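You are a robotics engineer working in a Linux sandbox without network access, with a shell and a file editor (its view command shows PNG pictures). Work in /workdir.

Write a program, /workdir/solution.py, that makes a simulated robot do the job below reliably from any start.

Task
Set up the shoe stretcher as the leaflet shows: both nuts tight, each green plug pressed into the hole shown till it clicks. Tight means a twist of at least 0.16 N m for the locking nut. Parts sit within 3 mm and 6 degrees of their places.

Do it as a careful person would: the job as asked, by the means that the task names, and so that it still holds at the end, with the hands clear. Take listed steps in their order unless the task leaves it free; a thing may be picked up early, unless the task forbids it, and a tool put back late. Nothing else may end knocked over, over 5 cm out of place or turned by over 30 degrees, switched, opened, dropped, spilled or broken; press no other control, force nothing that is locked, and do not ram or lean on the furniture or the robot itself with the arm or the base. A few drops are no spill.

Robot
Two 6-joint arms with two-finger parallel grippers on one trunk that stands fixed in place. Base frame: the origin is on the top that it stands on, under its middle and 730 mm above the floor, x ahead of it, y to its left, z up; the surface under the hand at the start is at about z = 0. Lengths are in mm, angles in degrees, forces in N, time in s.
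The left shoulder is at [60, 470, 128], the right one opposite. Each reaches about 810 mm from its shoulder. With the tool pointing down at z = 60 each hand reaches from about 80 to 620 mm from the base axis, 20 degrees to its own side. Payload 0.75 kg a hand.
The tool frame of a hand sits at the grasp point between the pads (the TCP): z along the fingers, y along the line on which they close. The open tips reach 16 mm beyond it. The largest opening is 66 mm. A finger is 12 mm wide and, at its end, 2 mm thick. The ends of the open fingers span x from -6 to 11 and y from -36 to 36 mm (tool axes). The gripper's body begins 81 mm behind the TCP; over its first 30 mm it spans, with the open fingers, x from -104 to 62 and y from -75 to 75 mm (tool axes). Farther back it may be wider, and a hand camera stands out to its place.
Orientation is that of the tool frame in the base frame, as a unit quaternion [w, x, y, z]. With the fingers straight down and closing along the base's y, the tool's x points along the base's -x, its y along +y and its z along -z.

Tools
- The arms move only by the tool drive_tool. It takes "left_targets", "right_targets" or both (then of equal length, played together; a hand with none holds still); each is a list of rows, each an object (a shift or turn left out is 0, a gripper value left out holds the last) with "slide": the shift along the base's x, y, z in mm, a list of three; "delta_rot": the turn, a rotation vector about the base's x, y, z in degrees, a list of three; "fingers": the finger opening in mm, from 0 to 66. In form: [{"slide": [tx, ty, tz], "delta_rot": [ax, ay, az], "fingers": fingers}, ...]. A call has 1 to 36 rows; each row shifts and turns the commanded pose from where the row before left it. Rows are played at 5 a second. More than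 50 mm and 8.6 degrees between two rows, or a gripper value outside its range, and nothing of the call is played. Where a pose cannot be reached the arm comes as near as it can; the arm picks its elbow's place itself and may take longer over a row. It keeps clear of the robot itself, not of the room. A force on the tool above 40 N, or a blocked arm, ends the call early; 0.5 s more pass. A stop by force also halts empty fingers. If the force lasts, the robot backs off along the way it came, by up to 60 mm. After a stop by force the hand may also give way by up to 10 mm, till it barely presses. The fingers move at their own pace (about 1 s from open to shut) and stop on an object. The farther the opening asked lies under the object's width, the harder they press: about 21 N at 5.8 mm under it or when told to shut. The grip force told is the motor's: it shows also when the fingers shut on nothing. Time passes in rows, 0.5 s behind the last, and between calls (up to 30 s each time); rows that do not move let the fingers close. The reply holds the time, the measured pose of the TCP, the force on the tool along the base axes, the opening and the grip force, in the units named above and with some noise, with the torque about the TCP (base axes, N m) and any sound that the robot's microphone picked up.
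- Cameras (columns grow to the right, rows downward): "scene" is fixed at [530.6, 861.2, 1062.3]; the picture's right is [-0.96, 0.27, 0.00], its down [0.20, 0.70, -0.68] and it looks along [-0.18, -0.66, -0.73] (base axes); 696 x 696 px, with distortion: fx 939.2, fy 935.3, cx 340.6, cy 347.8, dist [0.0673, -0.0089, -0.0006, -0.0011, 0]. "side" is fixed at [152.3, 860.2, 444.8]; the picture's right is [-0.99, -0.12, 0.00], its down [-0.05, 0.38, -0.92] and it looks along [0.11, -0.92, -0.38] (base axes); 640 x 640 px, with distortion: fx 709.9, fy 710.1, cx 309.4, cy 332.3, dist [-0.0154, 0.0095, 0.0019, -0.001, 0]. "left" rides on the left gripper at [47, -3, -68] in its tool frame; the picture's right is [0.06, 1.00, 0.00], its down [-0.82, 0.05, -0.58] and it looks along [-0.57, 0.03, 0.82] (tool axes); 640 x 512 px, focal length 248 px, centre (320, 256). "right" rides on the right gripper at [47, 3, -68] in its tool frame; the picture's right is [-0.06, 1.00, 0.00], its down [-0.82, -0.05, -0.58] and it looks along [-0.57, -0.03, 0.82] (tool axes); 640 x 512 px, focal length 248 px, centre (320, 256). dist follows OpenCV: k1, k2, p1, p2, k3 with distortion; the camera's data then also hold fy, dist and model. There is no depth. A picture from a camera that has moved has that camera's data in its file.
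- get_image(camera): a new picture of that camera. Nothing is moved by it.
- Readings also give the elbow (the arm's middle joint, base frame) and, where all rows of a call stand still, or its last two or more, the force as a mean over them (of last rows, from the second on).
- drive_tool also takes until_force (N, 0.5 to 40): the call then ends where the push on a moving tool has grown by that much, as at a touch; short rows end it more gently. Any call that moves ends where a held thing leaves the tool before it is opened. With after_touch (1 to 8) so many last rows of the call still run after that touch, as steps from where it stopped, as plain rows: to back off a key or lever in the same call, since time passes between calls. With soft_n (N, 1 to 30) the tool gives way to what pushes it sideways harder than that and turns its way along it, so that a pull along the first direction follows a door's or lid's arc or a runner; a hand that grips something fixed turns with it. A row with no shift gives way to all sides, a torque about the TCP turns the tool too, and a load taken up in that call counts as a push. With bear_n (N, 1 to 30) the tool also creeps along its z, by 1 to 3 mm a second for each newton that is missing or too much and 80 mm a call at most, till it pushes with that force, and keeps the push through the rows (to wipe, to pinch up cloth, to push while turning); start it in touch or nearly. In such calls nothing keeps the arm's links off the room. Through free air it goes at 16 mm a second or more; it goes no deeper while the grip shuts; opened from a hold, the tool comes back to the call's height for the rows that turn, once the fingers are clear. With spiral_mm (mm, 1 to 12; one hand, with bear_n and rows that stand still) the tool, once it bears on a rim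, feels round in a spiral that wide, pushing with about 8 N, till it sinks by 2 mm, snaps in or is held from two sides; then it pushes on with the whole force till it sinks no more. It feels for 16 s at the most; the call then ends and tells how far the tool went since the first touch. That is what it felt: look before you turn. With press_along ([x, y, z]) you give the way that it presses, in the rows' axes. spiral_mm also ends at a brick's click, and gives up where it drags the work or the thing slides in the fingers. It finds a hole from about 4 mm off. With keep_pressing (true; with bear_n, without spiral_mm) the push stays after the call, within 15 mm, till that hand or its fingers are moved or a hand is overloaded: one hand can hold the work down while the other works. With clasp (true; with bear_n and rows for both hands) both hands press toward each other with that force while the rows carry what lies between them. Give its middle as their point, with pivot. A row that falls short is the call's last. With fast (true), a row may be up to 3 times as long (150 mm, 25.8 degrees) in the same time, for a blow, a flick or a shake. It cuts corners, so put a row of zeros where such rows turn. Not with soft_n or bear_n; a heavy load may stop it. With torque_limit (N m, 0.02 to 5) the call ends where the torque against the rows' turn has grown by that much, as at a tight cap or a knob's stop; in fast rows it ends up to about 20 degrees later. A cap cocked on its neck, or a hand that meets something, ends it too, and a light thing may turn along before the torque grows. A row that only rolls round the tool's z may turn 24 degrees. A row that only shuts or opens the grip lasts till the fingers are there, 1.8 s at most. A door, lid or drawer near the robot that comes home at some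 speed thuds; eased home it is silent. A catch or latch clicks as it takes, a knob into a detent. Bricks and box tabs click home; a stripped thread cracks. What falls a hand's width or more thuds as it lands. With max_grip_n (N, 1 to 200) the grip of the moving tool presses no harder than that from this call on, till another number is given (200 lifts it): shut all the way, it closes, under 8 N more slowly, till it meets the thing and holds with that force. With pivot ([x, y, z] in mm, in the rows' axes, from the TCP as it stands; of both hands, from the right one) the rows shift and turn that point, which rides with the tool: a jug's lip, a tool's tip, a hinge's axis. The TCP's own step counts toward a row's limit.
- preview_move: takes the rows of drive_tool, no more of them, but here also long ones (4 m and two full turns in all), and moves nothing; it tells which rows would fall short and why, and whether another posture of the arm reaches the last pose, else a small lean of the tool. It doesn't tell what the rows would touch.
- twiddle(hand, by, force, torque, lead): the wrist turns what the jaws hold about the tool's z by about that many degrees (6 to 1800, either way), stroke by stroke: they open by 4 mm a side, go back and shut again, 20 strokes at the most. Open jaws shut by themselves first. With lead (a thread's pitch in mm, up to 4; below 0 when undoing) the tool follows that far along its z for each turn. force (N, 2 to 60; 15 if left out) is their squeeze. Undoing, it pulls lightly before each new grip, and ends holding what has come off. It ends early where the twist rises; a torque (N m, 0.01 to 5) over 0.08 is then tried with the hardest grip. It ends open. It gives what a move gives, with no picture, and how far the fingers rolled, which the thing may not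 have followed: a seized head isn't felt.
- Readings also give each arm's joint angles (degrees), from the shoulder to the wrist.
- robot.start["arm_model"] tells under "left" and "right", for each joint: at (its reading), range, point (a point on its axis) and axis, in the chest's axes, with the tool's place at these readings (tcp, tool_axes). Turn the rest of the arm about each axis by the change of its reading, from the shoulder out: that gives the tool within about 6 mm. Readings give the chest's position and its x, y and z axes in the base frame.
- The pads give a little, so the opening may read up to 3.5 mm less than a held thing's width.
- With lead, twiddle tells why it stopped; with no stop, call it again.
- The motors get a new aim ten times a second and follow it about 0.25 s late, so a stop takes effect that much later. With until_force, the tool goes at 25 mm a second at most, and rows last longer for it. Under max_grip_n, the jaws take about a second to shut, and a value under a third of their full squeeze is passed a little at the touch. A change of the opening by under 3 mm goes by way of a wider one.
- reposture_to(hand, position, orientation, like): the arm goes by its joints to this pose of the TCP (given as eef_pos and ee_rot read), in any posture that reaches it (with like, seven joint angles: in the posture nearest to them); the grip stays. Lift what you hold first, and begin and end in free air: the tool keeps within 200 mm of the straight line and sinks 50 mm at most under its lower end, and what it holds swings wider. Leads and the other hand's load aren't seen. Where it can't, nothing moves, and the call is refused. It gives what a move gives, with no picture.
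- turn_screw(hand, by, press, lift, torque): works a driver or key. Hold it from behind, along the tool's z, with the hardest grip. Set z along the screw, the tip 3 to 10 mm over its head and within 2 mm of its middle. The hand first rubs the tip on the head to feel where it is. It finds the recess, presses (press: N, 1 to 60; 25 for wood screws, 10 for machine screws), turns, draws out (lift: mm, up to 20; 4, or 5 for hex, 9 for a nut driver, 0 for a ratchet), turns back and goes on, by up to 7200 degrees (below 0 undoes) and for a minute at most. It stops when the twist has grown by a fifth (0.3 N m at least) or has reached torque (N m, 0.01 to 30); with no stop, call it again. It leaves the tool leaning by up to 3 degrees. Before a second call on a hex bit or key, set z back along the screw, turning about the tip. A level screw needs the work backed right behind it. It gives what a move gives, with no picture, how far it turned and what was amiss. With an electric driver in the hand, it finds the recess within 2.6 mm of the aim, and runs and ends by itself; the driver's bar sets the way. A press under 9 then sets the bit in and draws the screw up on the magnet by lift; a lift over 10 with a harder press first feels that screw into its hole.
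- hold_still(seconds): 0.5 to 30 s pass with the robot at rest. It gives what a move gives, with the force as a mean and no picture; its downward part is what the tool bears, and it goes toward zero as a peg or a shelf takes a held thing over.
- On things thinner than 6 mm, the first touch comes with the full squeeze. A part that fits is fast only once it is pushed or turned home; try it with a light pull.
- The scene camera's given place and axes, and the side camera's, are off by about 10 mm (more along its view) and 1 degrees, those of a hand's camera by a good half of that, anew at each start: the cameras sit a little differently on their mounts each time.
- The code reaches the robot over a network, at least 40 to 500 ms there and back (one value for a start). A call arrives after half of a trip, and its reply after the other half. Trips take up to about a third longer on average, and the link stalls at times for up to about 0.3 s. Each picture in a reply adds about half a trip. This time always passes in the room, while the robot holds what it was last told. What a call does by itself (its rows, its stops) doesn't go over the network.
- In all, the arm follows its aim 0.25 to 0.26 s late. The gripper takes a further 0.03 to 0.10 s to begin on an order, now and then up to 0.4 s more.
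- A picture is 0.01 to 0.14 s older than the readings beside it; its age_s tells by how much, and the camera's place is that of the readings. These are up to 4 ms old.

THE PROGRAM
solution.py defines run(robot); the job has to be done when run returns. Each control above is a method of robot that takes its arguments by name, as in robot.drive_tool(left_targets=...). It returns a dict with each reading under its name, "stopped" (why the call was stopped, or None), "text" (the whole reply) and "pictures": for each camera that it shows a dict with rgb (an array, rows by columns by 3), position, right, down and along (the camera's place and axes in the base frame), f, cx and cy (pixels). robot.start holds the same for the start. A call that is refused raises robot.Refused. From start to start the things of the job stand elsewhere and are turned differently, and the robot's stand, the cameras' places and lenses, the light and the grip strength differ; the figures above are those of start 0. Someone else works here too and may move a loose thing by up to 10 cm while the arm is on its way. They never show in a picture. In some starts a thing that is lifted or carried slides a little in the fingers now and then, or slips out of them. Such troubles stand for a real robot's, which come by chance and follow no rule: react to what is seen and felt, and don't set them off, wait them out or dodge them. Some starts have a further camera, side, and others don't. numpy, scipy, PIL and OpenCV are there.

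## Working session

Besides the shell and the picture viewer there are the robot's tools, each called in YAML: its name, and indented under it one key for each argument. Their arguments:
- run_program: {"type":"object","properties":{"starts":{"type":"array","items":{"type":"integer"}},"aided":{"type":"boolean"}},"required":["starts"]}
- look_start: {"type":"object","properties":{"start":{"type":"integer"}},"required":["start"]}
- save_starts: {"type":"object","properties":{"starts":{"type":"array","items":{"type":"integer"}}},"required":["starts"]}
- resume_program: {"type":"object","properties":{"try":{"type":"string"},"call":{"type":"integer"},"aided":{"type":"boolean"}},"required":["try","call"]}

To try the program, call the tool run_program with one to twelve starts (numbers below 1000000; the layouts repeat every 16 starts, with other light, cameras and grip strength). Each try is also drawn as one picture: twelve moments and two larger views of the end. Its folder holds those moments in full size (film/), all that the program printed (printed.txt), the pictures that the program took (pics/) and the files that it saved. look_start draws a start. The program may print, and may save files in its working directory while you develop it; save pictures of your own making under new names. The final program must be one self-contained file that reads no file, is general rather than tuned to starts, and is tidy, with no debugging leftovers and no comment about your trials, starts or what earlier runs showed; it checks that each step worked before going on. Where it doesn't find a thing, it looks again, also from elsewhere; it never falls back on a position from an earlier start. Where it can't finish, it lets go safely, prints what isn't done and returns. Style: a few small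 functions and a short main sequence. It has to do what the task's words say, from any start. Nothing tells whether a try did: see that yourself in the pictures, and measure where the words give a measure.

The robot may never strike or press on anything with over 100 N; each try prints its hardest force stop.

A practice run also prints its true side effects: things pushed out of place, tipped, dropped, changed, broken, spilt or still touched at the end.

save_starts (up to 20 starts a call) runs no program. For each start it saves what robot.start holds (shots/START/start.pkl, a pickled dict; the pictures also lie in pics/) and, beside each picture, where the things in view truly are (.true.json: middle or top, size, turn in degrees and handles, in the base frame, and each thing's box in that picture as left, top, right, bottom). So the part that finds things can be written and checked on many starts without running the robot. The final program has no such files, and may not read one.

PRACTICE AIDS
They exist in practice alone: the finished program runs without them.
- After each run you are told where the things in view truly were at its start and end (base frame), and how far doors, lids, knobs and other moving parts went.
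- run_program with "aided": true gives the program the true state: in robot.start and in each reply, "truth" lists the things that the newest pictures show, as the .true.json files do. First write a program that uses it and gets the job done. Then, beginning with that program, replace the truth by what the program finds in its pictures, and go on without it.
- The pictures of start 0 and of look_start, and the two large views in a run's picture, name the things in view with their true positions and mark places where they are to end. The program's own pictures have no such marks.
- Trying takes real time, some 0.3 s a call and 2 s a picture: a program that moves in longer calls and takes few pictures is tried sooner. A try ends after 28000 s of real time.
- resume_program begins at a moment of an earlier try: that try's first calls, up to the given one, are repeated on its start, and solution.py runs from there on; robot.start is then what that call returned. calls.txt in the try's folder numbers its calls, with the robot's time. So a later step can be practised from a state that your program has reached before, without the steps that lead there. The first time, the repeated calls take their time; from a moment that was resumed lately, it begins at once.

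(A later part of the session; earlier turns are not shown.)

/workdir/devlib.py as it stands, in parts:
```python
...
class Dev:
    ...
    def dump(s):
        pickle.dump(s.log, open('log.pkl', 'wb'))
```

run_program:
  starts: [1,2,5,9]
  aided: true

```text
start 1: the program ran to its end; ended at 142 s after 102 calls; force stops 0; side effects: none; picture: runs/005_start1/film.png
truly, at the start (base frame, mm): long pale toe block middle [380.0, 133.0, 38.0], turned -90.0 degrees; short pale toe block middle [390.0, 212.0, 38.0], turned -90.0 degrees; pale heel block middle [412.0, 300.0, 32.0], turned -90.0 degrees; long dark toe block middle [380.0, -243.0, 38.0], turned -90.0 degrees; short dark toe block middle [406.0, -321.0, 38.0], turned 88.0 degrees; dark heel block middle [412.0, -410.0, 32.0], turned -90.0 degrees; bunion plug middle [496.0, 262.0, 23.0], turned -49.0 degrees; bunion plug middle [524.0, 147.0, 12.0], turned -30.0 degrees; locking nut middle [259.0, 131.0, 20.0], turned 84.0 degrees; bunion plug middle [272.0, -235.0, 23.0], turned -123.0 degrees; bunion plug middle [130.0, -284.0, 10.0], turned -90.0 degrees; locking nut middle [279.0, -445.0, 20.0], turned -78.0 degrees; shoe stretcher bed middle [350.0, -55.0, 53.0], turned -90.0 degrees; cream work board middle [350.0, -55.0, 12.0], turned -90.0 degrees; shoe stretcher leaflet middle [630.0, -55.0, 133.0], turned -90.0 degrees
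truly, at the end (base frame, mm): long pale toe block middle [380.0, 133.0, 38.0], turned -90.0 degrees; short pale toe block middle [390.0, 212.0, 38.0], turned -90.0 degrees; pale heel block middle [412.0, 300.0, 32.0], turned -90.0 degrees; long dark toe block middle [380.0, -243.0, 38.0], turned -90.0 degrees; short dark toe block middle [406.0, -321.0, 38.0], turned 88.0 degrees; dark heel block middle [412.0, -410.0, 32.0], turned -90.0 degrees; bunion plug middle [496.0, 262.0, 23.0], turned -49.0 degrees; bunion plug middle [524.0, 147.0, 12.0], turned -30.0 degrees; locking nut middle [259.0, 131.0, 20.0], turned 84.0 degrees; bunion plug middle [272.0, -235.0, 23.0], turned -123.0 degrees; bunion plug middle [130.0, -284.0, 10.0], turned -90.0 degrees; locking nut middle [279.0, -445.0, 20.0], turned -78.0 degrees; shoe stretcher bed middle [350.0, -55.0, 53.0], turned -90.0 degrees; cream work board middle [350.0, -55.0, 12.0], turned -90.0 degrees
.9
[2, 0, 0] [-0.1  0.   0.1] [ 298.3 -124.7  133.9] [0.7 1.7 0.2] [2.7, 5.2, -0.2] 107.9
[2, 0, 0] [ 0.6 -0.3  0.1] [ 298.9 -125.   134. ] [0.7 1.7 0.3] [3.0, 4.1, 0.5] 109.0
[2, 0, 0] [ 1.3 -0.9  0.3] [ 300.2 -125.9  134.3] [0.7 1.7 0.3] [-1.3, -0.8, -2.0] 110.1
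[2, 0, 0] [2.  0.5 1.8] [ 302.2 -125.4  136.1] [1.  1.5 0.3] [-3.7, -5.0, -2.6] 111.1
[-2, 0, 0] [0.5 0.1 0.6] [ 302.7 -125.3  136.7] [1.  1.4 0.2] [0.4, -0.1, -0.3] 112.2
[-2, 0, 0] [ 0.   0.  -0.1] [ 302.7 -125.3  136.6] [1.  1.4 0.2] [4.3, 6.2, 2.0] 113.3
[-2, 0, 0] [-1.1 -0.2 -0.6] [ 301.6 -125.5  136. ] [0.9 1.5 0.2] [4.3, 6.4, 1.1] 114.4
[-2, 0, 0] [-3.1  0.6 -1.7] [ 298.5 -124.9  134.3] [0.8 1.6 0.3] [5.2, 7.4, 1.1] 115.5
[-2, 0, 0] [-2.2  0.5 -0.9] [ 296.3 -124.4  133.4] [0.6 1.7 0.2] [6.1, 7.6, 0.4] 116.5
[0, 0, -2] [-0.6  0.4 -0.9] [ 295.7 -124.   132.5] [0.7 1.6 0.2] [5.9, 6.5, 1.3] 117.6
[0, 0, -2] [-0.1  0.2 -1. ] [ 295.6 -123.8  131.5] [0.8 1.5 0.2] [5.9, 5.8, 2.4] 118.7
[0, 0, -2] [-0.3 -0.5 -1.5] [ 295.3 -124.3  130. ] [0.9 1.5 0.2] [4.6, 6.4, 1.5] 119.8
[0, 0, -2] [-0.4 -0.6 -2.4] [ 294.9 -124.9  127.6] [0.8 1.5 0.2] [4.8, 6.5, 0.5] 120.9
[0, 0, 2] [-0.1  0.   0. ] [ 294.8 -124.9  127.6] [0.8 1.5 0.2] [2.0, 2.9, -1.3] 121.9
[0, 0, 2] [-0.3 -0.5  0.1] [ 294.5 -125.4  127.7] [0.7 1.6 0.2] [2.6, 2.9, -2.6] 123.0
[0, 0, 2] [-1.  -1.2  0.2] [ 293.5 -126.6  127.9] [0.3 1.8 0.2] [-0.4, 1.0, -2.8] 124.1
[0, 0, 2] [-0.8 -1.   0.4] [ 292.7 -127.6  128.3] [0.1 1.9 0.2] [0.3, 0.2, -4.4] 125.1
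[0, 0, 2] [0.2 0.2 1.8] [ 292.9 -127.4  130.1] [0.1 1.9 0.3] [-0.1, 0.2, -4.5] 126.2
[0, 2, 0] [0.5 1.1 2.5] [ 293.4 -126.3  132.6] [0.3 1.9 0.3] [-1.2, -1.8, -4.3] 127.3
[0, 2, 0] [1.1 1.3 2.3] [ 294.5 -125.   134.9] [0.6 1.7 0.2] [-1.5, -3.6, -4.3] 128.3
[0, 2, 0] [-0.1  2.7  2.4] [ 294.4 -122.3  137.3] [1.  1.4 0.2] [-2.1, -4.0, -3.1] 129.4
[0, 2, 0] [-0.3  2.4  3.3] [ 294.1 -119.9  140.6] [1.1 1.1 0.3] [-4.3, -6.8, -2.6] 130.6
[0, -2, 0] [0.1 0.1 0.1] [ 294.2 -119.8  140.7] [1.1 1.3 0.5] [-0.9, -1.5, -0.6] 131.6
[0, -2, 0] [-0.1 -0.2 -0.2] [ 294.1 -120.   140.5] [1.1 1.3 0.7] [2.8, 4.4, 2.5] 132.7
[0, -2, 0] [ 0.3 -1.  -1.2] [ 294.4 -121.   139.3] [1.  1.3 0.8] [3.1, 5.5, 2.2] 133.8
[0, -2, 0] [-0.5 -2.2 -2.5] [ 293.9 -123.2  136.8] [0.8 1.6 0.8] [5.5, 7.2, 1.0] 134.8
[ 293.8 -124.4  136.3]
time_s: 138.7
left_eef_pos: [330.5, 377.2, 268.5]
left_ee_rot: [0.0, -0.001, 1.0, -0.015]
left_force
go right [ 330. -380.  256.] err [2.3 1.2 1.4] [0.9 0.7 0. ] F [-0.1, 1.1, -4.2] stop None t 141.5 real 2.4 []

start 2: the program ran to its end; ended at 108 s after 102 calls; force stops 0; side effects: none; picture: runs/005_start2/film.png
truly, at the start (base frame, mm): long pale toe block middle [380.0, 183.0, 38.0], turned -90.0 degrees; short pale toe block middle [390.0, 262.0, 38.0], turned -90.0 degrees; pale heel block middle [412.0, 350.0, 32.0], turned -90.0 degrees; long dark toe block middle [380.0, -193.0, 38.0], turned -90.0 degrees; short dark toe block middle [390.0, -272.0, 38.0], turned -90.0 degrees; dark heel block middle [412.0, -360.0, 32.0], turned -90.0 degrees; bunion plug middle [148.0, 259.0, 11.0], turned 152.0 degrees; bunion plug middle [154.0, 77.0, 11.0], turned 34.0 degrees; locking nut middle [208.0, 224.0, 20.0], turned 4.0 degrees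; bunion plug middle [238.0, -347.0, 23.0], turned 122.0 degrees; bunion plug middle [293.0, -350.0, 23.0], turned 70.0 degrees; locking nut middle [142.0, -192.0, 8.0], turned -130.0 degrees; shoe stretcher bed middle [350.0, -5.0, 53.0], turned -90.0 degrees; cream work board middle [350.0, -5.0, 12.0], turned -90.0 degrees; shoe stretcher leaflet middle [620.0, 90.0, 133.0], turned -90.0 degrees
truly, at the end (base frame, mm): long pale toe block middle [380.0, 183.0, 38.0], turned -90.0 degrees; short pale toe block middle [390.0, 262.0, 38.0], turned -90.0 degrees; pale heel block middle [412.0, 350.0, 32.0], turned -90.0 degrees; long dark toe block middle [380.0, -193.0, 38.0], turned -90.0 degrees; short dark toe block middle [323.0, -276.0, 38.0], turned -92.0 degrees; dark heel block middle [412.0, -360.0, 32.0], turned -90.0 degrees; bunion plug middle [148.0, 259.0, 11.0], turned 152.0 degrees; bunion plug middle [154.0, 77.0, 11.0], turned 34.0 degrees; locking nut middle [208.0, 224.0, 20.0], turned 4.0 degrees; bunion plug middle [238.0, -347.0, 23.0], turned 122.0 degrees; bunion plug middle [293.0, -350.0, 23.0], turned 70.0 degrees; locking nut middle [142.0, -192.0, 8.0], turned -130.0 degrees; shoe stretcher bed middle [350.0, -5.0, 53.0], turned -90.0 degrees; shoe stretcher leaflet middle [620.0, 90.0, 133.0], turned -90.0 degrees
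0.3 -0.1] [5.0, 9.2, 0.3] 81.5
[2, 0, 0] [ 0.  -0.1  0.1] [299.7 -73.8 136.6] [-3.4 -0.3 -0.1] [0.8, 1.9, -2.0] 82.3
[2, 0, 0] [0.9 0.  0.8] [300.6 -73.8 137.4] [-3.4 -0.5 -0.1] [-0.9, -1.7, -4.2] 83.0
[2, 0, 0] [2.4 0.4 3.2] [303.  -73.4 140.6] [-3.1 -0.5 -0.1] [-1.4, -3.3, -2.7] 83.8
[2, 0, 0] [ 1.2 -0.3  1.3] [304.2 -73.7 141.9] [-3.  -0.6 -0.1] [-2.9, -3.9, -2.4] 84.6
[-2, 0, 0] [0.3 0.1 0.4] [304.5 -73.6 142.3] [-3.  -0.6 -0.1] [2.2, 4.7, 1.7] 85.3
[-2, 0, 0] [-0.2 -0.3 -0.3] [304.3 -73.9 142. ] [-3.  -0.6 -0.2] [3.5, 6.0, 1.9] 86.1
[-2, 0, 0] [-1.2  0.  -0.9] [303.1 -73.9 141.1] [-3.2 -0.5 -0.2] [4.5, 6.7, 0.8] 86.9
[-2, 0, 0] [-2.3 -0.5 -2.9] [300.8 -74.4 138.2] [-3.6 -0.3 -0.2] [5.3, 8.8, 1.0] 87.7
[-2, 0, 0] [-1.4 -0.3 -1.3] [299.4 -74.7 136.9] [-3.6 -0.3 -0.2] [6.4, 9.1, 0.6] 88.4
[0, 0, -2] [-1.   0.3 -1.6] [298.4 -74.4 135.3] [-3.6 -0.3 -0.1] [4.8, 8.4, 1.4] 89.2
[0, 0, -2] [ 0.1  0.4 -0.2] [298.5 -74.  135.1] [-3.6 -0.3 -0.2] [5.1, 8.0, 1.8] 90.0
[0, 0, -2] [-0.4 -0.8 -2.8] [298.1 -74.8 132.3] [-3.6 -0.3 -0.1] [5.6, 8.4, 1.4] 90.8
[0, 0, -2] [ 0.   0.6 -0.7] [298.1 -74.2 131.6] [-3.4 -0.5 -0.2] [5.6, 7.8, 1.3] 91.5
[0, 0, 2] [-0.4  0.1  0. ] [297.7 -74.1 131.6] [-3.4 -0.5 -0.1] [3.3, 5.6, -1.1] 92.3
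[0, 0, 2] [-0.8 -0.5  0.6] [296.9 -74.6 132.2] [-3.7 -0.3 -0.1] [-0.1, -0.4, -3.8] 93.0
[0, 0, 2] [-0.1 -0.4  1.1] [296.8 -75.  133.3] [-3.7 -0.2 -0.2] [-0.7, 0.4, -3.5] 93.8
[0, 0, 2] [-0.1 -0.1  1.4] [296.7 -75.1 134.7] [-3.8 -0.2 -0.2] [0.4, 0.8, -3.2] 94.6
[0, 0, 2] [0.  0.4 2.1] [296.7 -74.7 136.8] [-3.8 -0.2 -0.2] [0.2, 0.5, -4.2] 95.3
[0, 2, 0] [0.8 1.4 3.2] [297.5 -73.3 140. ] [-3.4 -0.5 -0.2] [0.0, -1.4, -2.2] 96.1
[0, 2, 0] [-0.2  2.3  3.1] [297.3 -71.  143.1] [-3.1 -0.6 -0.1] [-2.4, -3.8, -2.4] 96.9
[0, 2, 0] [0.6 1.4 2.9] [297.9 -69.6 146. ] [-2.9 -0.8 -0.2] [-2.8, -5.1, -2.2] 97.7
[0, 2, 0] [-0.8  1.7  1.7] [297.1 -67.9 147.7] [-2.6 -0.9 -0.2] [-3.7, -8.0, -2.1] 98.4
[0, -2, 0] [0. 0. 0.] [297.1 -67.9 147.7] [-2.6 -0.9 -0.2] [-0.8, -2.0, -0.2] 99.2
[0, -2, 0] [-0.4 -0.7 -1. ] [296.7 -68.6 146.7] [-2.9 -0.8 -0.2] [2.5, 3.7, 1.4] 100.0
[0, -2, 0] [-1.1 -1.9 -3.4] [295.6 -70.5 143.3] [-3.2 -0.6 -0.1] [3.2, 6.4, 1.2] 100.8
[0, -2, 0] [ 0.4 -2.3 -3.1] [296.  -72.8 140.2] [-3.6 -0.5 -0.1] [5.1, 8.5, 0.2] 101.5
[296.  -73.1 140.4]
time_s: 105.1
left_eef_pos: [330.1, 381.2, 265.6]
left_ee_rot: [0.002, -0.001, 1.0, -0.014]
left_for
go right [ 330. -380.  256.] err [2.4 0.3 4. ] [ 1.   0.3 -0.3] F [0.9, -0.2, -3.0] stop None t 107.9 real 3.7 []

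start 5: the program ran to its end; ended at 124 s after 102 calls; force stops 0; side effects: none; picture: runs/005_start5/film.png
truly, at the start (base frame, mm): long pale toe block middle [380.0, 133.0, 38.0], turned -90.0 degrees; short pale toe block middle [390.0, 212.0, 38.0], turned -90.0 degrees; pale heel block middle [412.0, 300.0, 32.0], turned -90.0 degrees; long dark toe block middle [380.0, -243.0, 38.0], turned -90.0 degrees; short dark toe block middle [390.0, -322.0, 38.0], turned -90.0 degrees; dark heel block middle [412.0, -410.0, 32.0], turned -90.0 degrees; bunion plug middle [156.0, 190.0, 11.0], turned -156.0 degrees; bunion plug middle [474.0, 348.0, 27.0], turned 129.0 degrees; locking nut middle [226.0, 136.0, 20.0], turned -28.0 degrees; bunion plug middle [429.0, -528.0, 11.0], turned -52.0 degrees; bunion plug middle [152.0, -214.0, 11.0], turned 166.0 degrees; locking nut middle [184.0, -335.0, 12.0], turned -142.0 degrees; shoe stretcher bed middle [350.0, -55.0, 53.0], turned -90.0 degrees; cream work board middle [350.0, -55.0, 12.0], turned -90.0 degrees; shoe stretcher leaflet middle [634.0, -46.0, 133.0], turned -92.0 degrees
truly, at the end (base frame, mm): long pale toe block middle [380.0, 133.0, 38.0], turned -90.0 degrees; short pale toe block middle [390.0, 212.0, 38.0], turned -90.0 degrees; pale heel block middle [412.0, 300.0, 32.0], turned -90.0 degrees; long dark toe block middle [380.0, -243.0, 38.0], turned -90.0 degrees; short dark toe block middle [390.0, -322.0, 38.0], turned -90.0 degrees; dark heel block middle [412.0, -410.0, 32.0], turned -90.0 degrees; bunion plug middle [156.0, 190.0, 11.0], turned -156.0 degrees; bunion plug middle [474.0, 348.0, 27.0], turned 129.0 degrees; locking nut middle [226.0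, 136.0, 20.0], turned -28.0 degrees; bunion plug middle [429.0, -528.0, 11.0], turned -52.0 degrees; bunion plug middle [152.0, -214.0, 11.0], turned 166.0 degrees; locking nut middle [184.0, -335.0, 12.0], turned -142.0 degrees; shoe stretcher bed middle [350.0, -55.0, 53.0], turned -90.0 degrees; cream work board middle [350.0, -55.0, 12.0], turned -90.0 degrees
5, 0.5] 93.6
[2, 0, 0] [0.  0.  0.1] [ 298.  -123.7  134.8] [0.6 1.8 0.3] [0.5, 1.7, -2.2] 94.6
[2, 0, 0] [ 1.8 -1.2  0.1] [ 299.8 -124.9  134.9] [0.7 1.8 0.5] [-0.2, 0.8, -1.1] 95.5
[2, 0, 0] [ 2.2 -1.   0.6] [ 302.  -125.9  135.5] [0.7 1.7 0.5] [-2.4, -2.1, -2.4] 96.4
[2, 0, 0] [1.5 0.  0.9] [ 303.5 -125.9  136.4] [0.9 1.6 0.5] [-3.7, -3.5, -2.3] 97.3
[-2, 0, 0] [0.2 0.2 0.3] [ 303.7 -125.7  136.7] [1.  1.6 0.5] [1.5, 1.0, -0.4] 98.2
[-2, 0, 0] [-1.   0.8  0.1] [ 302.7 -124.9  136.8] [1.  1.6 0.5] [2.5, 3.1, 1.3] 99.1
[-2, 0, 0] [-2.   0.2 -0.9] [ 300.7 -124.7  135.9] [0.8 1.6 0.5] [5.4, 6.5, 1.5] 100.0
[-2, 0, 0] [-1.9  0.4 -1. ] [ 298.8 -124.3  134.9] [0.7 1.7 0.5] [4.4, 6.4, 1.3] 100.8
[-2, 0, 0] [-2.1  0.6 -1. ] [ 296.7 -123.7  133.9] [0.6 1.7 0.5] [4.5, 7.5, 0.7] 101.7
[0, 0, -2] [-0.5 -0.4 -2.5] [ 296.2 -124.1  131.4] [0.6 1.7 0.3] [5.8, 7.6, 1.9] 102.6
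[0, 0, -2] [ 0.4  0.4 -0.2] [ 296.6 -123.7  131.2] [0.8 1.5 0.3] [4.5, 7.0, 1.1] 103.6
[0, 0, -2] [-0.2 -0.1 -1.2] [ 296.4 -123.8  130. ] [0.8 1.5 0.3] [5.3, 6.7, 1.2] 104.5
[0, 0, -2] [ 0.  -0.3 -1.4] [ 296.4 -124.1  128.6] [0.9 1.4 0.5] [4.0, 7.0, 1.8] 105.4
[0, 0, 2] [ 0.  -0.1  0. ] [ 296.4 -124.2  128.6] [0.9 1.4 0.5] [3.9, 4.4, 0.0] 106.3
[0, 0, 2] [-0.5 -0.4  0.2] [ 295.9 -124.6  128.8] [0.7 1.5 0.3] [4.1, 5.2, -2.8] 107.2
[0, 0, 2] [-0.6 -1.   0.3] [ 295.3 -125.6  129.1] [0.5 1.7 0.3] [1.2, 1.0, -3.6] 108.1
[0, 0, 2] [-0.4 -0.5  1. ] [ 294.9 -126.1  130.1] [0.2 1.9 0.5] [0.7, 0.2, -4.9] 109.0
[0, 0, 2] [0.2 0.1 2. ] [ 295.1 -126.   132.1] [0.2 1.9 0.5] [0.4, 0.9, -4.6] 109.9
[0, 2, 0] [0.3 1.6 2.1] [ 295.4 -124.4  134.2] [0.5 1.7 0.3] [-1.4, -1.0, -3.2] 110.8
[0, 2, 0] [0.7 2.  2.6] [ 296.1 -122.4  136.8] [0.8 1.5 0.3] [-2.2, -3.7, -4.3] 111.7
[0, 2, 0] [-0.4  2.9  3. ] [ 295.7 -119.5  139.8] [1.1 1.3 0.5] [-2.4, -5.6, -2.3] 112.6
[0, 2, 0] [-0.2  1.   1.7] [ 295.5 -118.5  141.5] [1.1 1.3 0.5] [-3.6, -5.5, -2.2] 113.5
[0, -2, 0] [0.1 0.4 0.7] [ 295.6 -118.1  142.2] [1.3 1.1 0.5] [-0.4, -0.3, 0.2] 114.4
[0, -2, 0] [ 0.   0.  -0.1] [ 295.6 -118.1  142.1] [1.3 1.1 0.5] [2.1, 2.4, 2.4] 115.3
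[0, -2, 0] [ 0.2 -2.6 -2.8] [ 295.8 -120.7  139.3] [1.  1.3 0.3] [4.1, 6.0, 2.6] 116.2
[0, -2, 0] [-0.3 -2.3 -2.6] [ 295.5 -123.   136.7] [0.6 1.6 0.5] [4.8, 8.2, 0.9] 117.1
[ 295.6 -123.5  136.8]
time_s: 120.8
left_eef_pos: [331.3, 378.5, 270.6]
left_ee_rot: [0.003, -0.001, 1.0, -0.016]
left_for
go right [ 330. -380.  256.] err [ 2.2  1.6 -0.4] [0.8 0.5 0.2] F [0.6, 0.3, -3.9] stop None t 123.5 real 3.0 []

start 9: the program ran to its end; ended at 123 s after 102 calls; force stops 0; side effects: none; picture: runs/005_start9/film.png
truly, at the start (base frame, mm): long pale toe block middle [399.0, 194.0, 38.0], turned 94.0 degrees; short pale toe block middle [390.0, 262.0, 38.0], turned -90.0 degrees; pale heel block middle [412.0, 350.0, 32.0], turned -90.0 degrees; long dark toe block middle [380.0, -193.0, 38.0], turned -90.0 degrees; short dark toe block middle [390.0, -272.0, 38.0], turned -90.0 degrees; dark heel block middle [412.0, -360.0, 32.0], turned -90.0 degrees; bunion plug middle [164.0, 231.0, 11.0], turned 177.0 degrees; bunion plug middle [471.0, 367.0, 23.0], turned 142.0 degrees; locking nut middle [310.0, 350.0, 20.0], turned -90.0 degrees; bunion plug middle [174.0, -52.0, 11.0], turned 172.0 degrees; bunion plug middle [295.0, -505.0, 10.0], turned 28.0 degrees; locking nut middle [258.0, -382.0, 20.0], turned 17.0 degrees; shoe stretcher bed middle [350.0, -5.0, 53.0], turned -90.0 degrees; cream work board middle [350.0, -5.0, 12.0], turned -90.0 degrees; shoe stretcher leaflet middle [617.0, -25.0, 133.0], turned -90.0 degrees
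truly, at the end (base frame, mm): long pale toe block middle [399.0, 194.0, 38.0], turned 94.0 degrees; short pale toe block middle [387.0, 291.0, 38.0], turned -82.0 degrees; pale heel block middle [412.0, 350.0, 32.0], turned -90.0 degrees; long dark toe block middle [380.0, -193.0, 38.0], turned -90.0 degrees; short dark toe block middle [390.0, -272.0, 38.0], turned -90.0 degrees; dark heel block middle [412.0, -360.0, 32.0], turned -90.0 degrees; bunion plug middle [164.0, 231.0, 11.0], turned 177.0 degrees; bunion plug middle [471.0, 367.0, 23.0], turned 142.0 degrees; locking nut middle [310.0, 350.0, 20.0], turned -90.0 degrees; bunion plug middle [174.0, -52.0, 11.0], turned 172.0 degrees; bunion plug middle [295.0, -505.0, 10.0], turned 28.0 degrees; locking nut middle [258.0, -382.0, 20.0], turned 17.0 degrees; shoe stretcher bed middle [350.0, -5.0, 53.0], turned -90.0 degrees
5] 92.9
[2, 0, 0] [0.  0.  0.2] [300.8 -74.6 125.1] [-2.7  0.1  0. ] [2.7, 4.5, -1.4] 93.8
[2, 0, 0] [ 0.7 -0.4  0.1] [301.5 -75.  125.2] [-2.7  0.  -0.1] [-0.9, -1.0, -2.7] 94.7
[2, 0, 0] [ 1.8 -0.6  0.4] [303.3 -75.6 125.6] [-2.6  0.  -0.1] [-0.4, -1.9, -2.3] 95.6
[2, 0, 0] [ 1.8 -0.1  1.2] [305.1 -75.7 126.8] [-2.5 -0.1 -0.1] [-2.7, -3.9, -2.9] 96.5
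[-2, 0, 0] [0.1 0.  0.2] [305.2 -75.7 127. ] [-2.4 -0.1 -0.1] [0.6, -1.7, -1.4] 97.4
[-2, 0, 0] [-0.4  0.2  0.2] [304.8 -75.5 127.2] [-2.4 -0.1 -0.2] [2.8, 4.5, 0.1] 98.3
[-2, 0, 0] [-1.6  0.5 -0.5] [303.2 -75.  126.7] [-2.5 -0.1 -0.1] [5.9, 8.8, 1.8] 99.2
[-2, 0, 0] [-1.3 -0.1 -0.6] [301.9 -75.1 126.1] [-2.6  0.  -0.2] [5.9, 8.8, 1.7] 100.1
[-2, 0, 0] [-2.7 -0.1 -2.3] [299.2 -75.2 123.8] [-2.7  0.1 -0.2] [5.6, 10.5, 0.6] 101.0
[0, 0, -2] [0.1 0.4 0. ] [299.3 -74.8 123.8] [-2.6  0.  -0.2] [5.3, 8.7, 1.0] 101.9
[0, 0, -2] [-0.5 -0.6 -1.8] [298.8 -75.4 122. ] [-2.6  0.  -0.2] [5.8, 9.5, 1.4] 102.8
[0, 0, -2] [ 0.2  0.4 -0.5] [299.  -75.  121.5] [-2.5 -0.1 -0.1] [5.5, 8.3, 2.1] 103.7
[0, 0, -2] [-0.2 -0.2 -2.1] [298.8 -75.2 119.4] [-2.4 -0.1 -0.1] [5.2, 7.8, 1.6] 104.6
[0, 0, 2] [ 0.  -0.1  0. ] [298.8 -75.3 119.4] [-2.4 -0.1 -0.1] [2.4, 3.0, -2.0] 105.5
[0, 0, 2] [-0.6 -0.8  0.1] [298.2 -76.1 119.5] [-2.6  0.1 -0.1] [0.5, 1.3, -2.5] 106.4
[0, 0, 2] [-0.7 -1.   0.6] [297.5 -77.1 120.1] [-2.9  0.2 -0.1] [-1.8, -1.4, -4.7] 107.3
[0, 0, 2] [ 0.1 -0.1  1.3] [297.6 -77.2 121.4] [-3.   0.2 -0.1] [-0.8, -1.2, -4.7] 108.2
[0, 0, 2] [0.  0.1 1.8] [297.6 -77.1 123.2] [-3.   0.3 -0.1] [-0.5, 0.1, -3.8] 109.0
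[0, 2, 0] [0.8 1.9 3.3] [298.4 -75.2 126.5] [-2.7  0.  -0.2] [-2.2, -3.6, -3.4] 110.0
[0, 2, 0] [0.8 2.  3.3] [299.2 -73.2 129.8] [-2.3 -0.2 -0.2] [-3.3, -5.1, -2.6] 110.8
[0, 2, 0] [-0.8  1.4  2. ] [298.4 -71.8 131.8] [-2.1 -0.3 -0.2] [-4.1, -7.3, -2.8] 111.8
[0, 2, 0] [-0.2  2.5  2.5] [298.2 -69.3 134.3] [-1.8 -0.3 -0.2] [-3.6, -8.4, -2.8] 112.6
[0, -2, 0] [0.1 0.2 0. ] [298.3 -69.1 134.3] [-1.8 -0.3 -0.2] [-0.1, 0.2, 0.3] 113.5
[0, -2, 0] [-0.5 -1.  -1.6] [297.8 -70.1 132.7] [-1.9 -0.3 -0.2] [2.9, 6.4, 2.3] 114.4
[0, -2, 0] [-0.9 -1.5 -2.3] [296.9 -71.6 130.4] [-2.3 -0.1 -0.2] [4.1, 7.9, 0.9] 115.3
[0, -2, 0] [ 0.  -1.7 -2.7] [296.9 -73.3 127.7] [-2.6  0.  -0.1] [4.2, 8.5, 0.9] 116.2
[296.9 -73.7 127.8]
time_s: 119.9
left_eef_pos: [330.2, 380.4, 265.7]
left_ee_rot: [0.0, -0.004, 1.0, -0.013]
left_force
go right [ 330. -380.  256.] err [1.4 0.4 3. ] [ 0.8  0.5 -0.3] F [0.8, -1.0, -3.9] stop None t 123.0 real 2.4 []
```

```bash
cd /workdir; ls -l --time-style=full-iso runs/*/log.pkl; tail -33 runs/*_start1/printed.txt
```

```text
-rw-r--r-- 1 agent agent    68941 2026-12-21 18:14:15.137654924 +0000 runs/003_start0/log.pkl
-rw-r--r-- 1 agent agent    70125 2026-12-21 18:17:21.417544452 +0000 runs/004_start0/log.pkl
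-rw-r--r-- 1 agent agent 27943386 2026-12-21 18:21:52.189544452 +0000 runs/005_start1/log.pkl
-rw-r--r-- 1 agent agent 27945734 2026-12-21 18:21:29.529544452 +0000 runs/005_start2/log.pkl
-rw-r--r-- 1 agent agent 27944440 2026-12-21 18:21:38.793544452 +0000 runs/005_start5/log.pkl
-rw-r--r-- 1 agent agent 27945751 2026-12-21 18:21:41.533544452 +0000 runs/005_start9/log.pkl
[0, 0, 0] [-0.1 -0.1  0.1] [ 298.4 -124.7  133.8] [ 0.7  1.7 -0.1] [4.7, 7.1, 0.6] 106.9
[2, 0, 0] [-0.1  0.   0.1] [ 298.3 -124.7  133.9] [0.7 1.7 0.2] [2.7, 5.2, -0.2] 107.9
[2, 0, 0] [ 0.6 -0.3  0.1] [ 298.9 -125.   134. ] [0.7 1.7 0.3] [3.0, 4.1, 0.5] 109.0
[2, 0, 0] [ 1.3 -0.9  0.3] [ 300.2 -125.9  134.3] [0.7 1.7 0.3] [-1.3, -0.8, -2.0] 110.1
[2, 0, 0] [2.  0.5 1.8] [ 302.2 -125.4  136.1] [1.  1.5 0.3] [-3.7, -5.0, -2.6] 111.1
[-2, 0, 0] [0.5 0.1 0.6] [ 302.7 -125.3  136.7] [1.  1.4 0.2] [0.4, -0.1, -0.3] 112.2
[-2, 0, 0] [ 0.   0.  -0.1] [ 302.7 -125.3  136.6] [1.  1.4 0.2] [4.3, 6.2, 2.0] 113.3
[-2, 0, 0] [-1.1 -0.2 -0.6] [ 301.6 -125.5  136. ] [0.9 1.5 0.2] [4.3, 6.4, 1.1] 114.4
[-2, 0, 0] [-3.1  0.6 -1.7] [ 298.5 -124.9  134.3] [0.8 1.6 0.3] [5.2, 7.4, 1.1] 115.5
[-2, 0, 0] [-2.2  0.5 -0.9] [ 296.3 -124.4  133.4] [0.6 1.7 0.2] [6.1, 7.6, 0.4] 116.5
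[0, 0, -2] [-0.6  0.4 -0.9] [ 295.7 -124.   132.5] [0.7 1.6 0.2] [5.9, 6.5, 1.3] 117.6
[0, 0, -2] [-0.1  0.2 -1. ] [ 295.6 -123.8  131.5] [0.8 1.5 0.2] [5.9, 5.8, 2.4] 118.7
[0, 0, -2] [-0.3 -0.5 -1.5] [ 295.3 -124.3  130. ] [0.9 1.5 0.2] [4.6, 6.4, 1.5] 119.8
[0, 0, -2] [-0.4 -0.6 -2.4] [ 294.9 -124.9  127.6] [0.8 1.5 0.2] [4.8, 6.5, 0.5] 120.9
[0, 0, 2] [-0.1  0.   0. ] [ 294.8 -124.9  127.6] [0.8 1.5 0.2] [2.0, 2.9, -1.3] 121.9
[0, 0, 2] [-0.3 -0.5  0.1] [ 294.5 -125.4  127.7] [0.7 1.6 0.2] [2.6, 2.9, -2.6] 123.0
[0, 0, 2] [-1.  -1.2  0.2] [ 293.5 -126.6  127.9] [0.3 1.8 0.2] [-0.4, 1.0, -2.8] 124.1
[0, 0, 2] [-0.8 -1.   0.4] [ 292.7 -127.6  128.3] [0.1 1.9 0.2] [0.3, 0.2, -4.4] 125.1
[0, 0, 2] [0.2 0.2 1.8] [ 292.9 -127.4  130.1] [0.1 1.9 0.3] [-0.1, 0.2, -4.5] 126.2
[0, 2, 0] [0.5 1.1 2.5] [ 293.4 -126.3  132.6] [0.3 1.9 0.3] [-1.2, -1.8, -4.3] 127.3
[0, 2, 0] [1.1 1.3 2.3] [ 294.5 -125.   134.9] [0.6 1.7 0.2] [-1.5, -3.6, -4.3] 128.3
[0, 2, 0] [-0.1  2.7  2.4] [ 294.4 -122.3  137.3] [1.  1.4 0.2] [-2.1, -4.0, -3.1] 129.4
[0, 2, 0] [-0.3  2.4  3.3] [ 294.1 -119.9  140.6] [1.1 1.1 0.3] [-4.3, -6.8, -2.6] 130.6
[0, -2, 0] [0.1 0.1 0.1] [ 294.2 -119.8  140.7] [1.1 1.3 0.5] [-0.9, -1.5, -0.6] 131.6
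[0, -2, 0] [-0.1 -0.2 -0.2] [ 294.1 -120.   140.5] [1.1 1.3 0.7] [2.8, 4.4, 2.5] 132.7
[0, -2, 0] [ 0.3 -1.  -1.2] [ 294.4 -121.   139.3] [1.  1.3 0.8] [3.1, 5.5, 2.2] 133.8
[0, -2, 0] [-0.5 -2.2 -2.5] [ 293.9 -123.2  136.8] [0.8 1.6 0.8] [5.5, 7.2, 1.0] 134.8
[ 293.8 -124.4  136.3]
time_s: 138.7
left_eef_pos: [330.5, 377.2, 268.5]
left_ee_rot: [0.0, -0.001, 1.0, -0.015]
left_force
go right [ 330. -380.  256.] err [2.3 1.2 1.4] [0.9 0.7 0. ] F [-0.1, 1.1, -4.2] stop None t 141.5 real 2.4 []
```

```bash
cd /workdir
cat > geo.py <<'E'
import numpy as np, cv2, json, pickle, glob
from scipy.spatial import ConvexHull
from scipy.spatial.transform import Rotation as Rot
from scipy.optimize import least_squares
np.set_printoptions(precision=2, suppress=True, linewidth=200)
F=247.7
def T_(R=np.eye(3),t=(0,0,0)):
    T=np.eye(4);T[:3,:3]=R;T[:3,3]=t;return T
def exp6(x): return T_(Rot.from_rotvec(x[3:6],degrees=True).as_matrix(),x[:3])
def ap(T,P): return np.asarray(P,float)@T[:3,:3].T+T[:3,3]
def camT(p):
    R=np.array([p['right'],p['down'],p['along']],float).T
    return T_(Rot.from_matrix(R).as_matrix(),p['position'])
def proj(C,P):
    Q=(np.asarray(P,float)-C[:3,3])@C[:3,:3]
    return Q[...,:2]/Q[...,2:]*F+[319.5,255.5]
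def back(C,uv,z):
    uv=np.atleast_2d(np.array(uv,float))
    d=np.c_[(uv-[319.5,255.5])/F,np.ones(len(uv))]@C[:3,:3].T
    return C[:3,3]+d*((z-C[2,3])/d[:,2])[:,None]
def load(f):
    return cv2.imread(f+'.png'),camT(json.load(open(f+'.json')))
def zoom(im,x0,y0,x1,y1,s,grid=20):
    c=cv2.resize(im[y0:y1,x0:x1],None,fx=s,fy=s,interpolation=cv2.INTER_CUBIC)
    for x in range(-(-x0//grid)*grid,x1,grid):
        X=int((x-x0+.5)*s); cv2.line(c,(X,0),(X,8),(0,255,255),1); cv2.putText(c,str(x),(X+2,20),0,.35,(0,255,255),1)
    for y in range(-(-y0//grid)*grid,y1,grid):
        Y=int((y-y0+.5)*s); cv2.line(c,(0,Y),(8,Y),(0,255,255),1); cv2.putText(c,str(y),(10,Y+4),0,.35,(0,255,255),1)
    return c
E
cat > t1.py <<'E'
from geo import *
# hand-picked points (montage coordinates, rotated 180) -> rough bundle adjustment
def u(x,y,ox=0,oy=0): return (639-(x-ox),511-(y-oy))
names=['sy','pw','px0','px1','pz','bz','wx0','wx1','ww0','ww1','wz','ry','rx0','rx1','rz','sx','sz','qz','rodx','rodz']
x0=[73,42,-103,133,40,28,-65,-26,3,7,50,24,-70,-20,48,92,94,76,46,46]
def pts(p):
    g=dict(zip(names,p)); globals().update(g); P={}
    for n,s in (('L',1),('R',-1)):
        y=s*sy
        P[n+'nl']=(px0,y+pw,pz);P[n+'nr']=(px0,y-pw,pz);P[n+'fl']=(px1,y+pw,pz);P[n+'fr']=(px1,y-pw,pz)
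        P[n+'wn']=(wx0,y,wz);P[n+'wfl']=(wx1,y+ww1,wz);P[n+'wfr']=(wx1,y-ww1,wz)
        P[n+'rln']=(rx0,y+ry,rz);P[n+'rlf']=(rx1,y+ry,rz);P[n+'rrn']=(rx0,y-ry,rz);P[n+'rrf']=(rx1,y-ry,rz)
        P[n+'stud']=(sx,y,sz);P[n+'rod']=(rodx,y,rodz)
        P[n+'nrb']=(px0,y-pw,bz)
    P['Bfr']=(140,-135,bz);P['Bfl']=(140,135,bz);P['Bnr']=(-140,-135,bz);P['Bnl']=(-140,135,bz);P['Bnrb']=(-140,-135,12);P['Bfrb']=(140,-135,12)
    return P
obs={'003_right':(0,0,dict(Lnl=(166,487),Lnr=(263,483),Rnl=(342,478),Rnr=(435,474),Lfr=(273,233),Rfl=(328,231),Rfr=(395,230),Bfr=(408,229),Lwn=(218.5,430),Lwfl=(213,379),Lwfr=(231,378),Rwn=(385,422),Rwfl=(371,373),Rwfr=(388,372),Lrln=(186,445),Lrlf=(196,381),Lrrn=(244,442),Lrrf=(250,379),Rrln=(358,436),Rrlf=(353,375),Rrrn=(416,434),Rrrf=(406,372),Rrod=(371,298))),
'006_right':(640,0,dict(Rfl=(892,156),Rfr=(992,154),Bfr=(1015,156),Rwn=(949,442),Rwfl=(935,359),Rwfr=(959,358),Rrln=(901,468),Rrlf=(905,362),Rrrn=(997,461),Rrrf=(989,358),Rrod=(945,246),Rstud=(941,138),Lwn=(657,459),Lrrn=(703,480),Lrrf=(733,371),Lwfr=(697,372),Lstud=(667,143))),
'010_right':(0,512,dict(Rfl=(255,811),Rfr=(365,809),Bfr=(390,801),Bfl=(40,815),Lfr=(162,818),Rstud=(308,866),Rrod=(313,947),Lrod=(57,962))),
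'015_right':(1280,512,dict(Rstud=(1609,791),Lstud=(1554,721),Rrod=(1546,874),Rwn=(1317,951),Rwfl=(1415,905),Rwfr=(1418,921),Bfr=(1727,925),Rrlf=(1421,877),Rrln=(1316,914),Rrrf=(1402,960),Lnr=(1336,840),Rfr=(1695,878))),
'017_right':(0,1024,dict(Rnr=(194,1414),Rnl=(208,1299),Lnr=(225,1255),Lnl=(229,1220),Bnr=(70,1522),Rwn=(278,1319),Rrln=(259,1296),Rrlf=(333,1285),Rrrn=(261,1357),Rrrf=(358,1342),Lstud=(412,1168),Lrod=(368,1216),Rnrb=(196,1426))),
'019_right':(640,1024,dict(Rnr=(849,1499),Rnl=(858,1384),Lnr=(865,1321),Lnl=(867,1275),Rwn=(904,1417),Rrln=(891,1390),Rrlf=(946,1378),Rrrn=(891,1457),Rrrf=(958,1441),Rstud=(1104,1351),Lstud=(1026,1241),Rrod=(1036,1390),Bfr=(1168,1452),Rfr=(1156,1424))),
'052_left':(640*1864/1920,1536*1864/1920,dict(Lnl=(1018,1892),Lnr=(1017,1810),Bnl=(1063,1936),Bfl=(772,1861),Lfl=(777,1836),Lwn=(977,1835),Lrln=(987,1862),Lrlf=(937,1852),Lrrn=(988,1813),Lrrf=(945,1807),Lrod=(875,1816),Lstud=(820,1788),Rstud=(876,1698)))}
C0={k:T_(t=[-350,55,0])@load('runs/004_start0/pics/'+k)[1] for k in obs}
def res(x):
    P=pts(x[:len(names)]);r=[(x[:len(names)]-np.array(x0))/30]
    for i,(k,(ox,oy,o)) in enumerate(obs.items()):
        C=C0[k]@exp6(x[len(names)+6*i:][:6]); sc=1920/1864 if 'left' in k else 1
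        r.append((proj(C,[P[n] for n in o])-[u((a-ox)*sc,(b-oy)*sc) for a,b in o.values()]).ravel())
    return np.concatenate(r)
s=least_squares(res,np.r_[x0,np.zeros(6*len(obs))],loss='soft_l1')
print(dict(zip(names,s.x.round(1).tolist())),np.median(abs(s.fun)),abs(s.fun).max());print(s.x[len(names):].reshape(-1,6))
pickle.dump({k:C0[k]@exp6(s.x[len(names)+6*i:][:6]) for i,k in enumerate(obs)},open('tmp/cams.pkl','wb'))
im=load('runs/004_start0/pics/015_right')[0][::-1,::-1];im2=load('runs/004_start0/pics/010_right')[0][::-1,::-1];im3=load('runs/004_start0/pics/008_right')[0][::-1,::-1];im4=load('runs/004_start0/pics/017_right')[0][::-1,::-1]
cv2.imwrite('tmp/a.png',np.vstack([np.hstack([zoom(im,290,265,380,365,5),zoom(im2,265,310,355,410,5),zoom(im3,270,100,360,200,5)]),np.hstack([zoom(im3,250,300,400,435,4),zoom(im4,240,240,390,375,5)[:540]])]))
E
python3 t1.py
```

```text
{'sy': 72.9, 'pw': 39.8, 'px0': -100.7, 'px1': 133.2, 'pz': 40.2, 'bz': 27.9, 'wx0': -60.7, 'wx1': -20.7, 'ww0': 3.0, 'ww1': 6.9, 'wz': 49.1, 'ry': 24.3, 'rx0': -70.5, 'rx1': -21.7, 'rz': 48.6, 'sx': 95.2, 'sz': 94.5, 'qz': 76.0, 'rodx': 50.5, 'rodz': 45.6} 0.49475735905910767 9.261360403399408
[[ -1.06  10.2   -1.14   0.46   0.61  -1.14]
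 [ -1.44   5.81  -0.08  -0.1    0.66  -0.7 ]
 [ -1.76   4.04   1.46  -1.03   0.72  -1.19]
 [ -0.3    4.44  -1.74  -0.32  -0.13  -1.03]
 [  2.66   1.9   -1.37  -0.68  -0.33  -1.2 ]
 [ -0.12   4.33  -2.28  -0.33   0.72  -1.14]
 [ -5.49  -1.1  -12.77   0.66  -0.12   3.13]]
```

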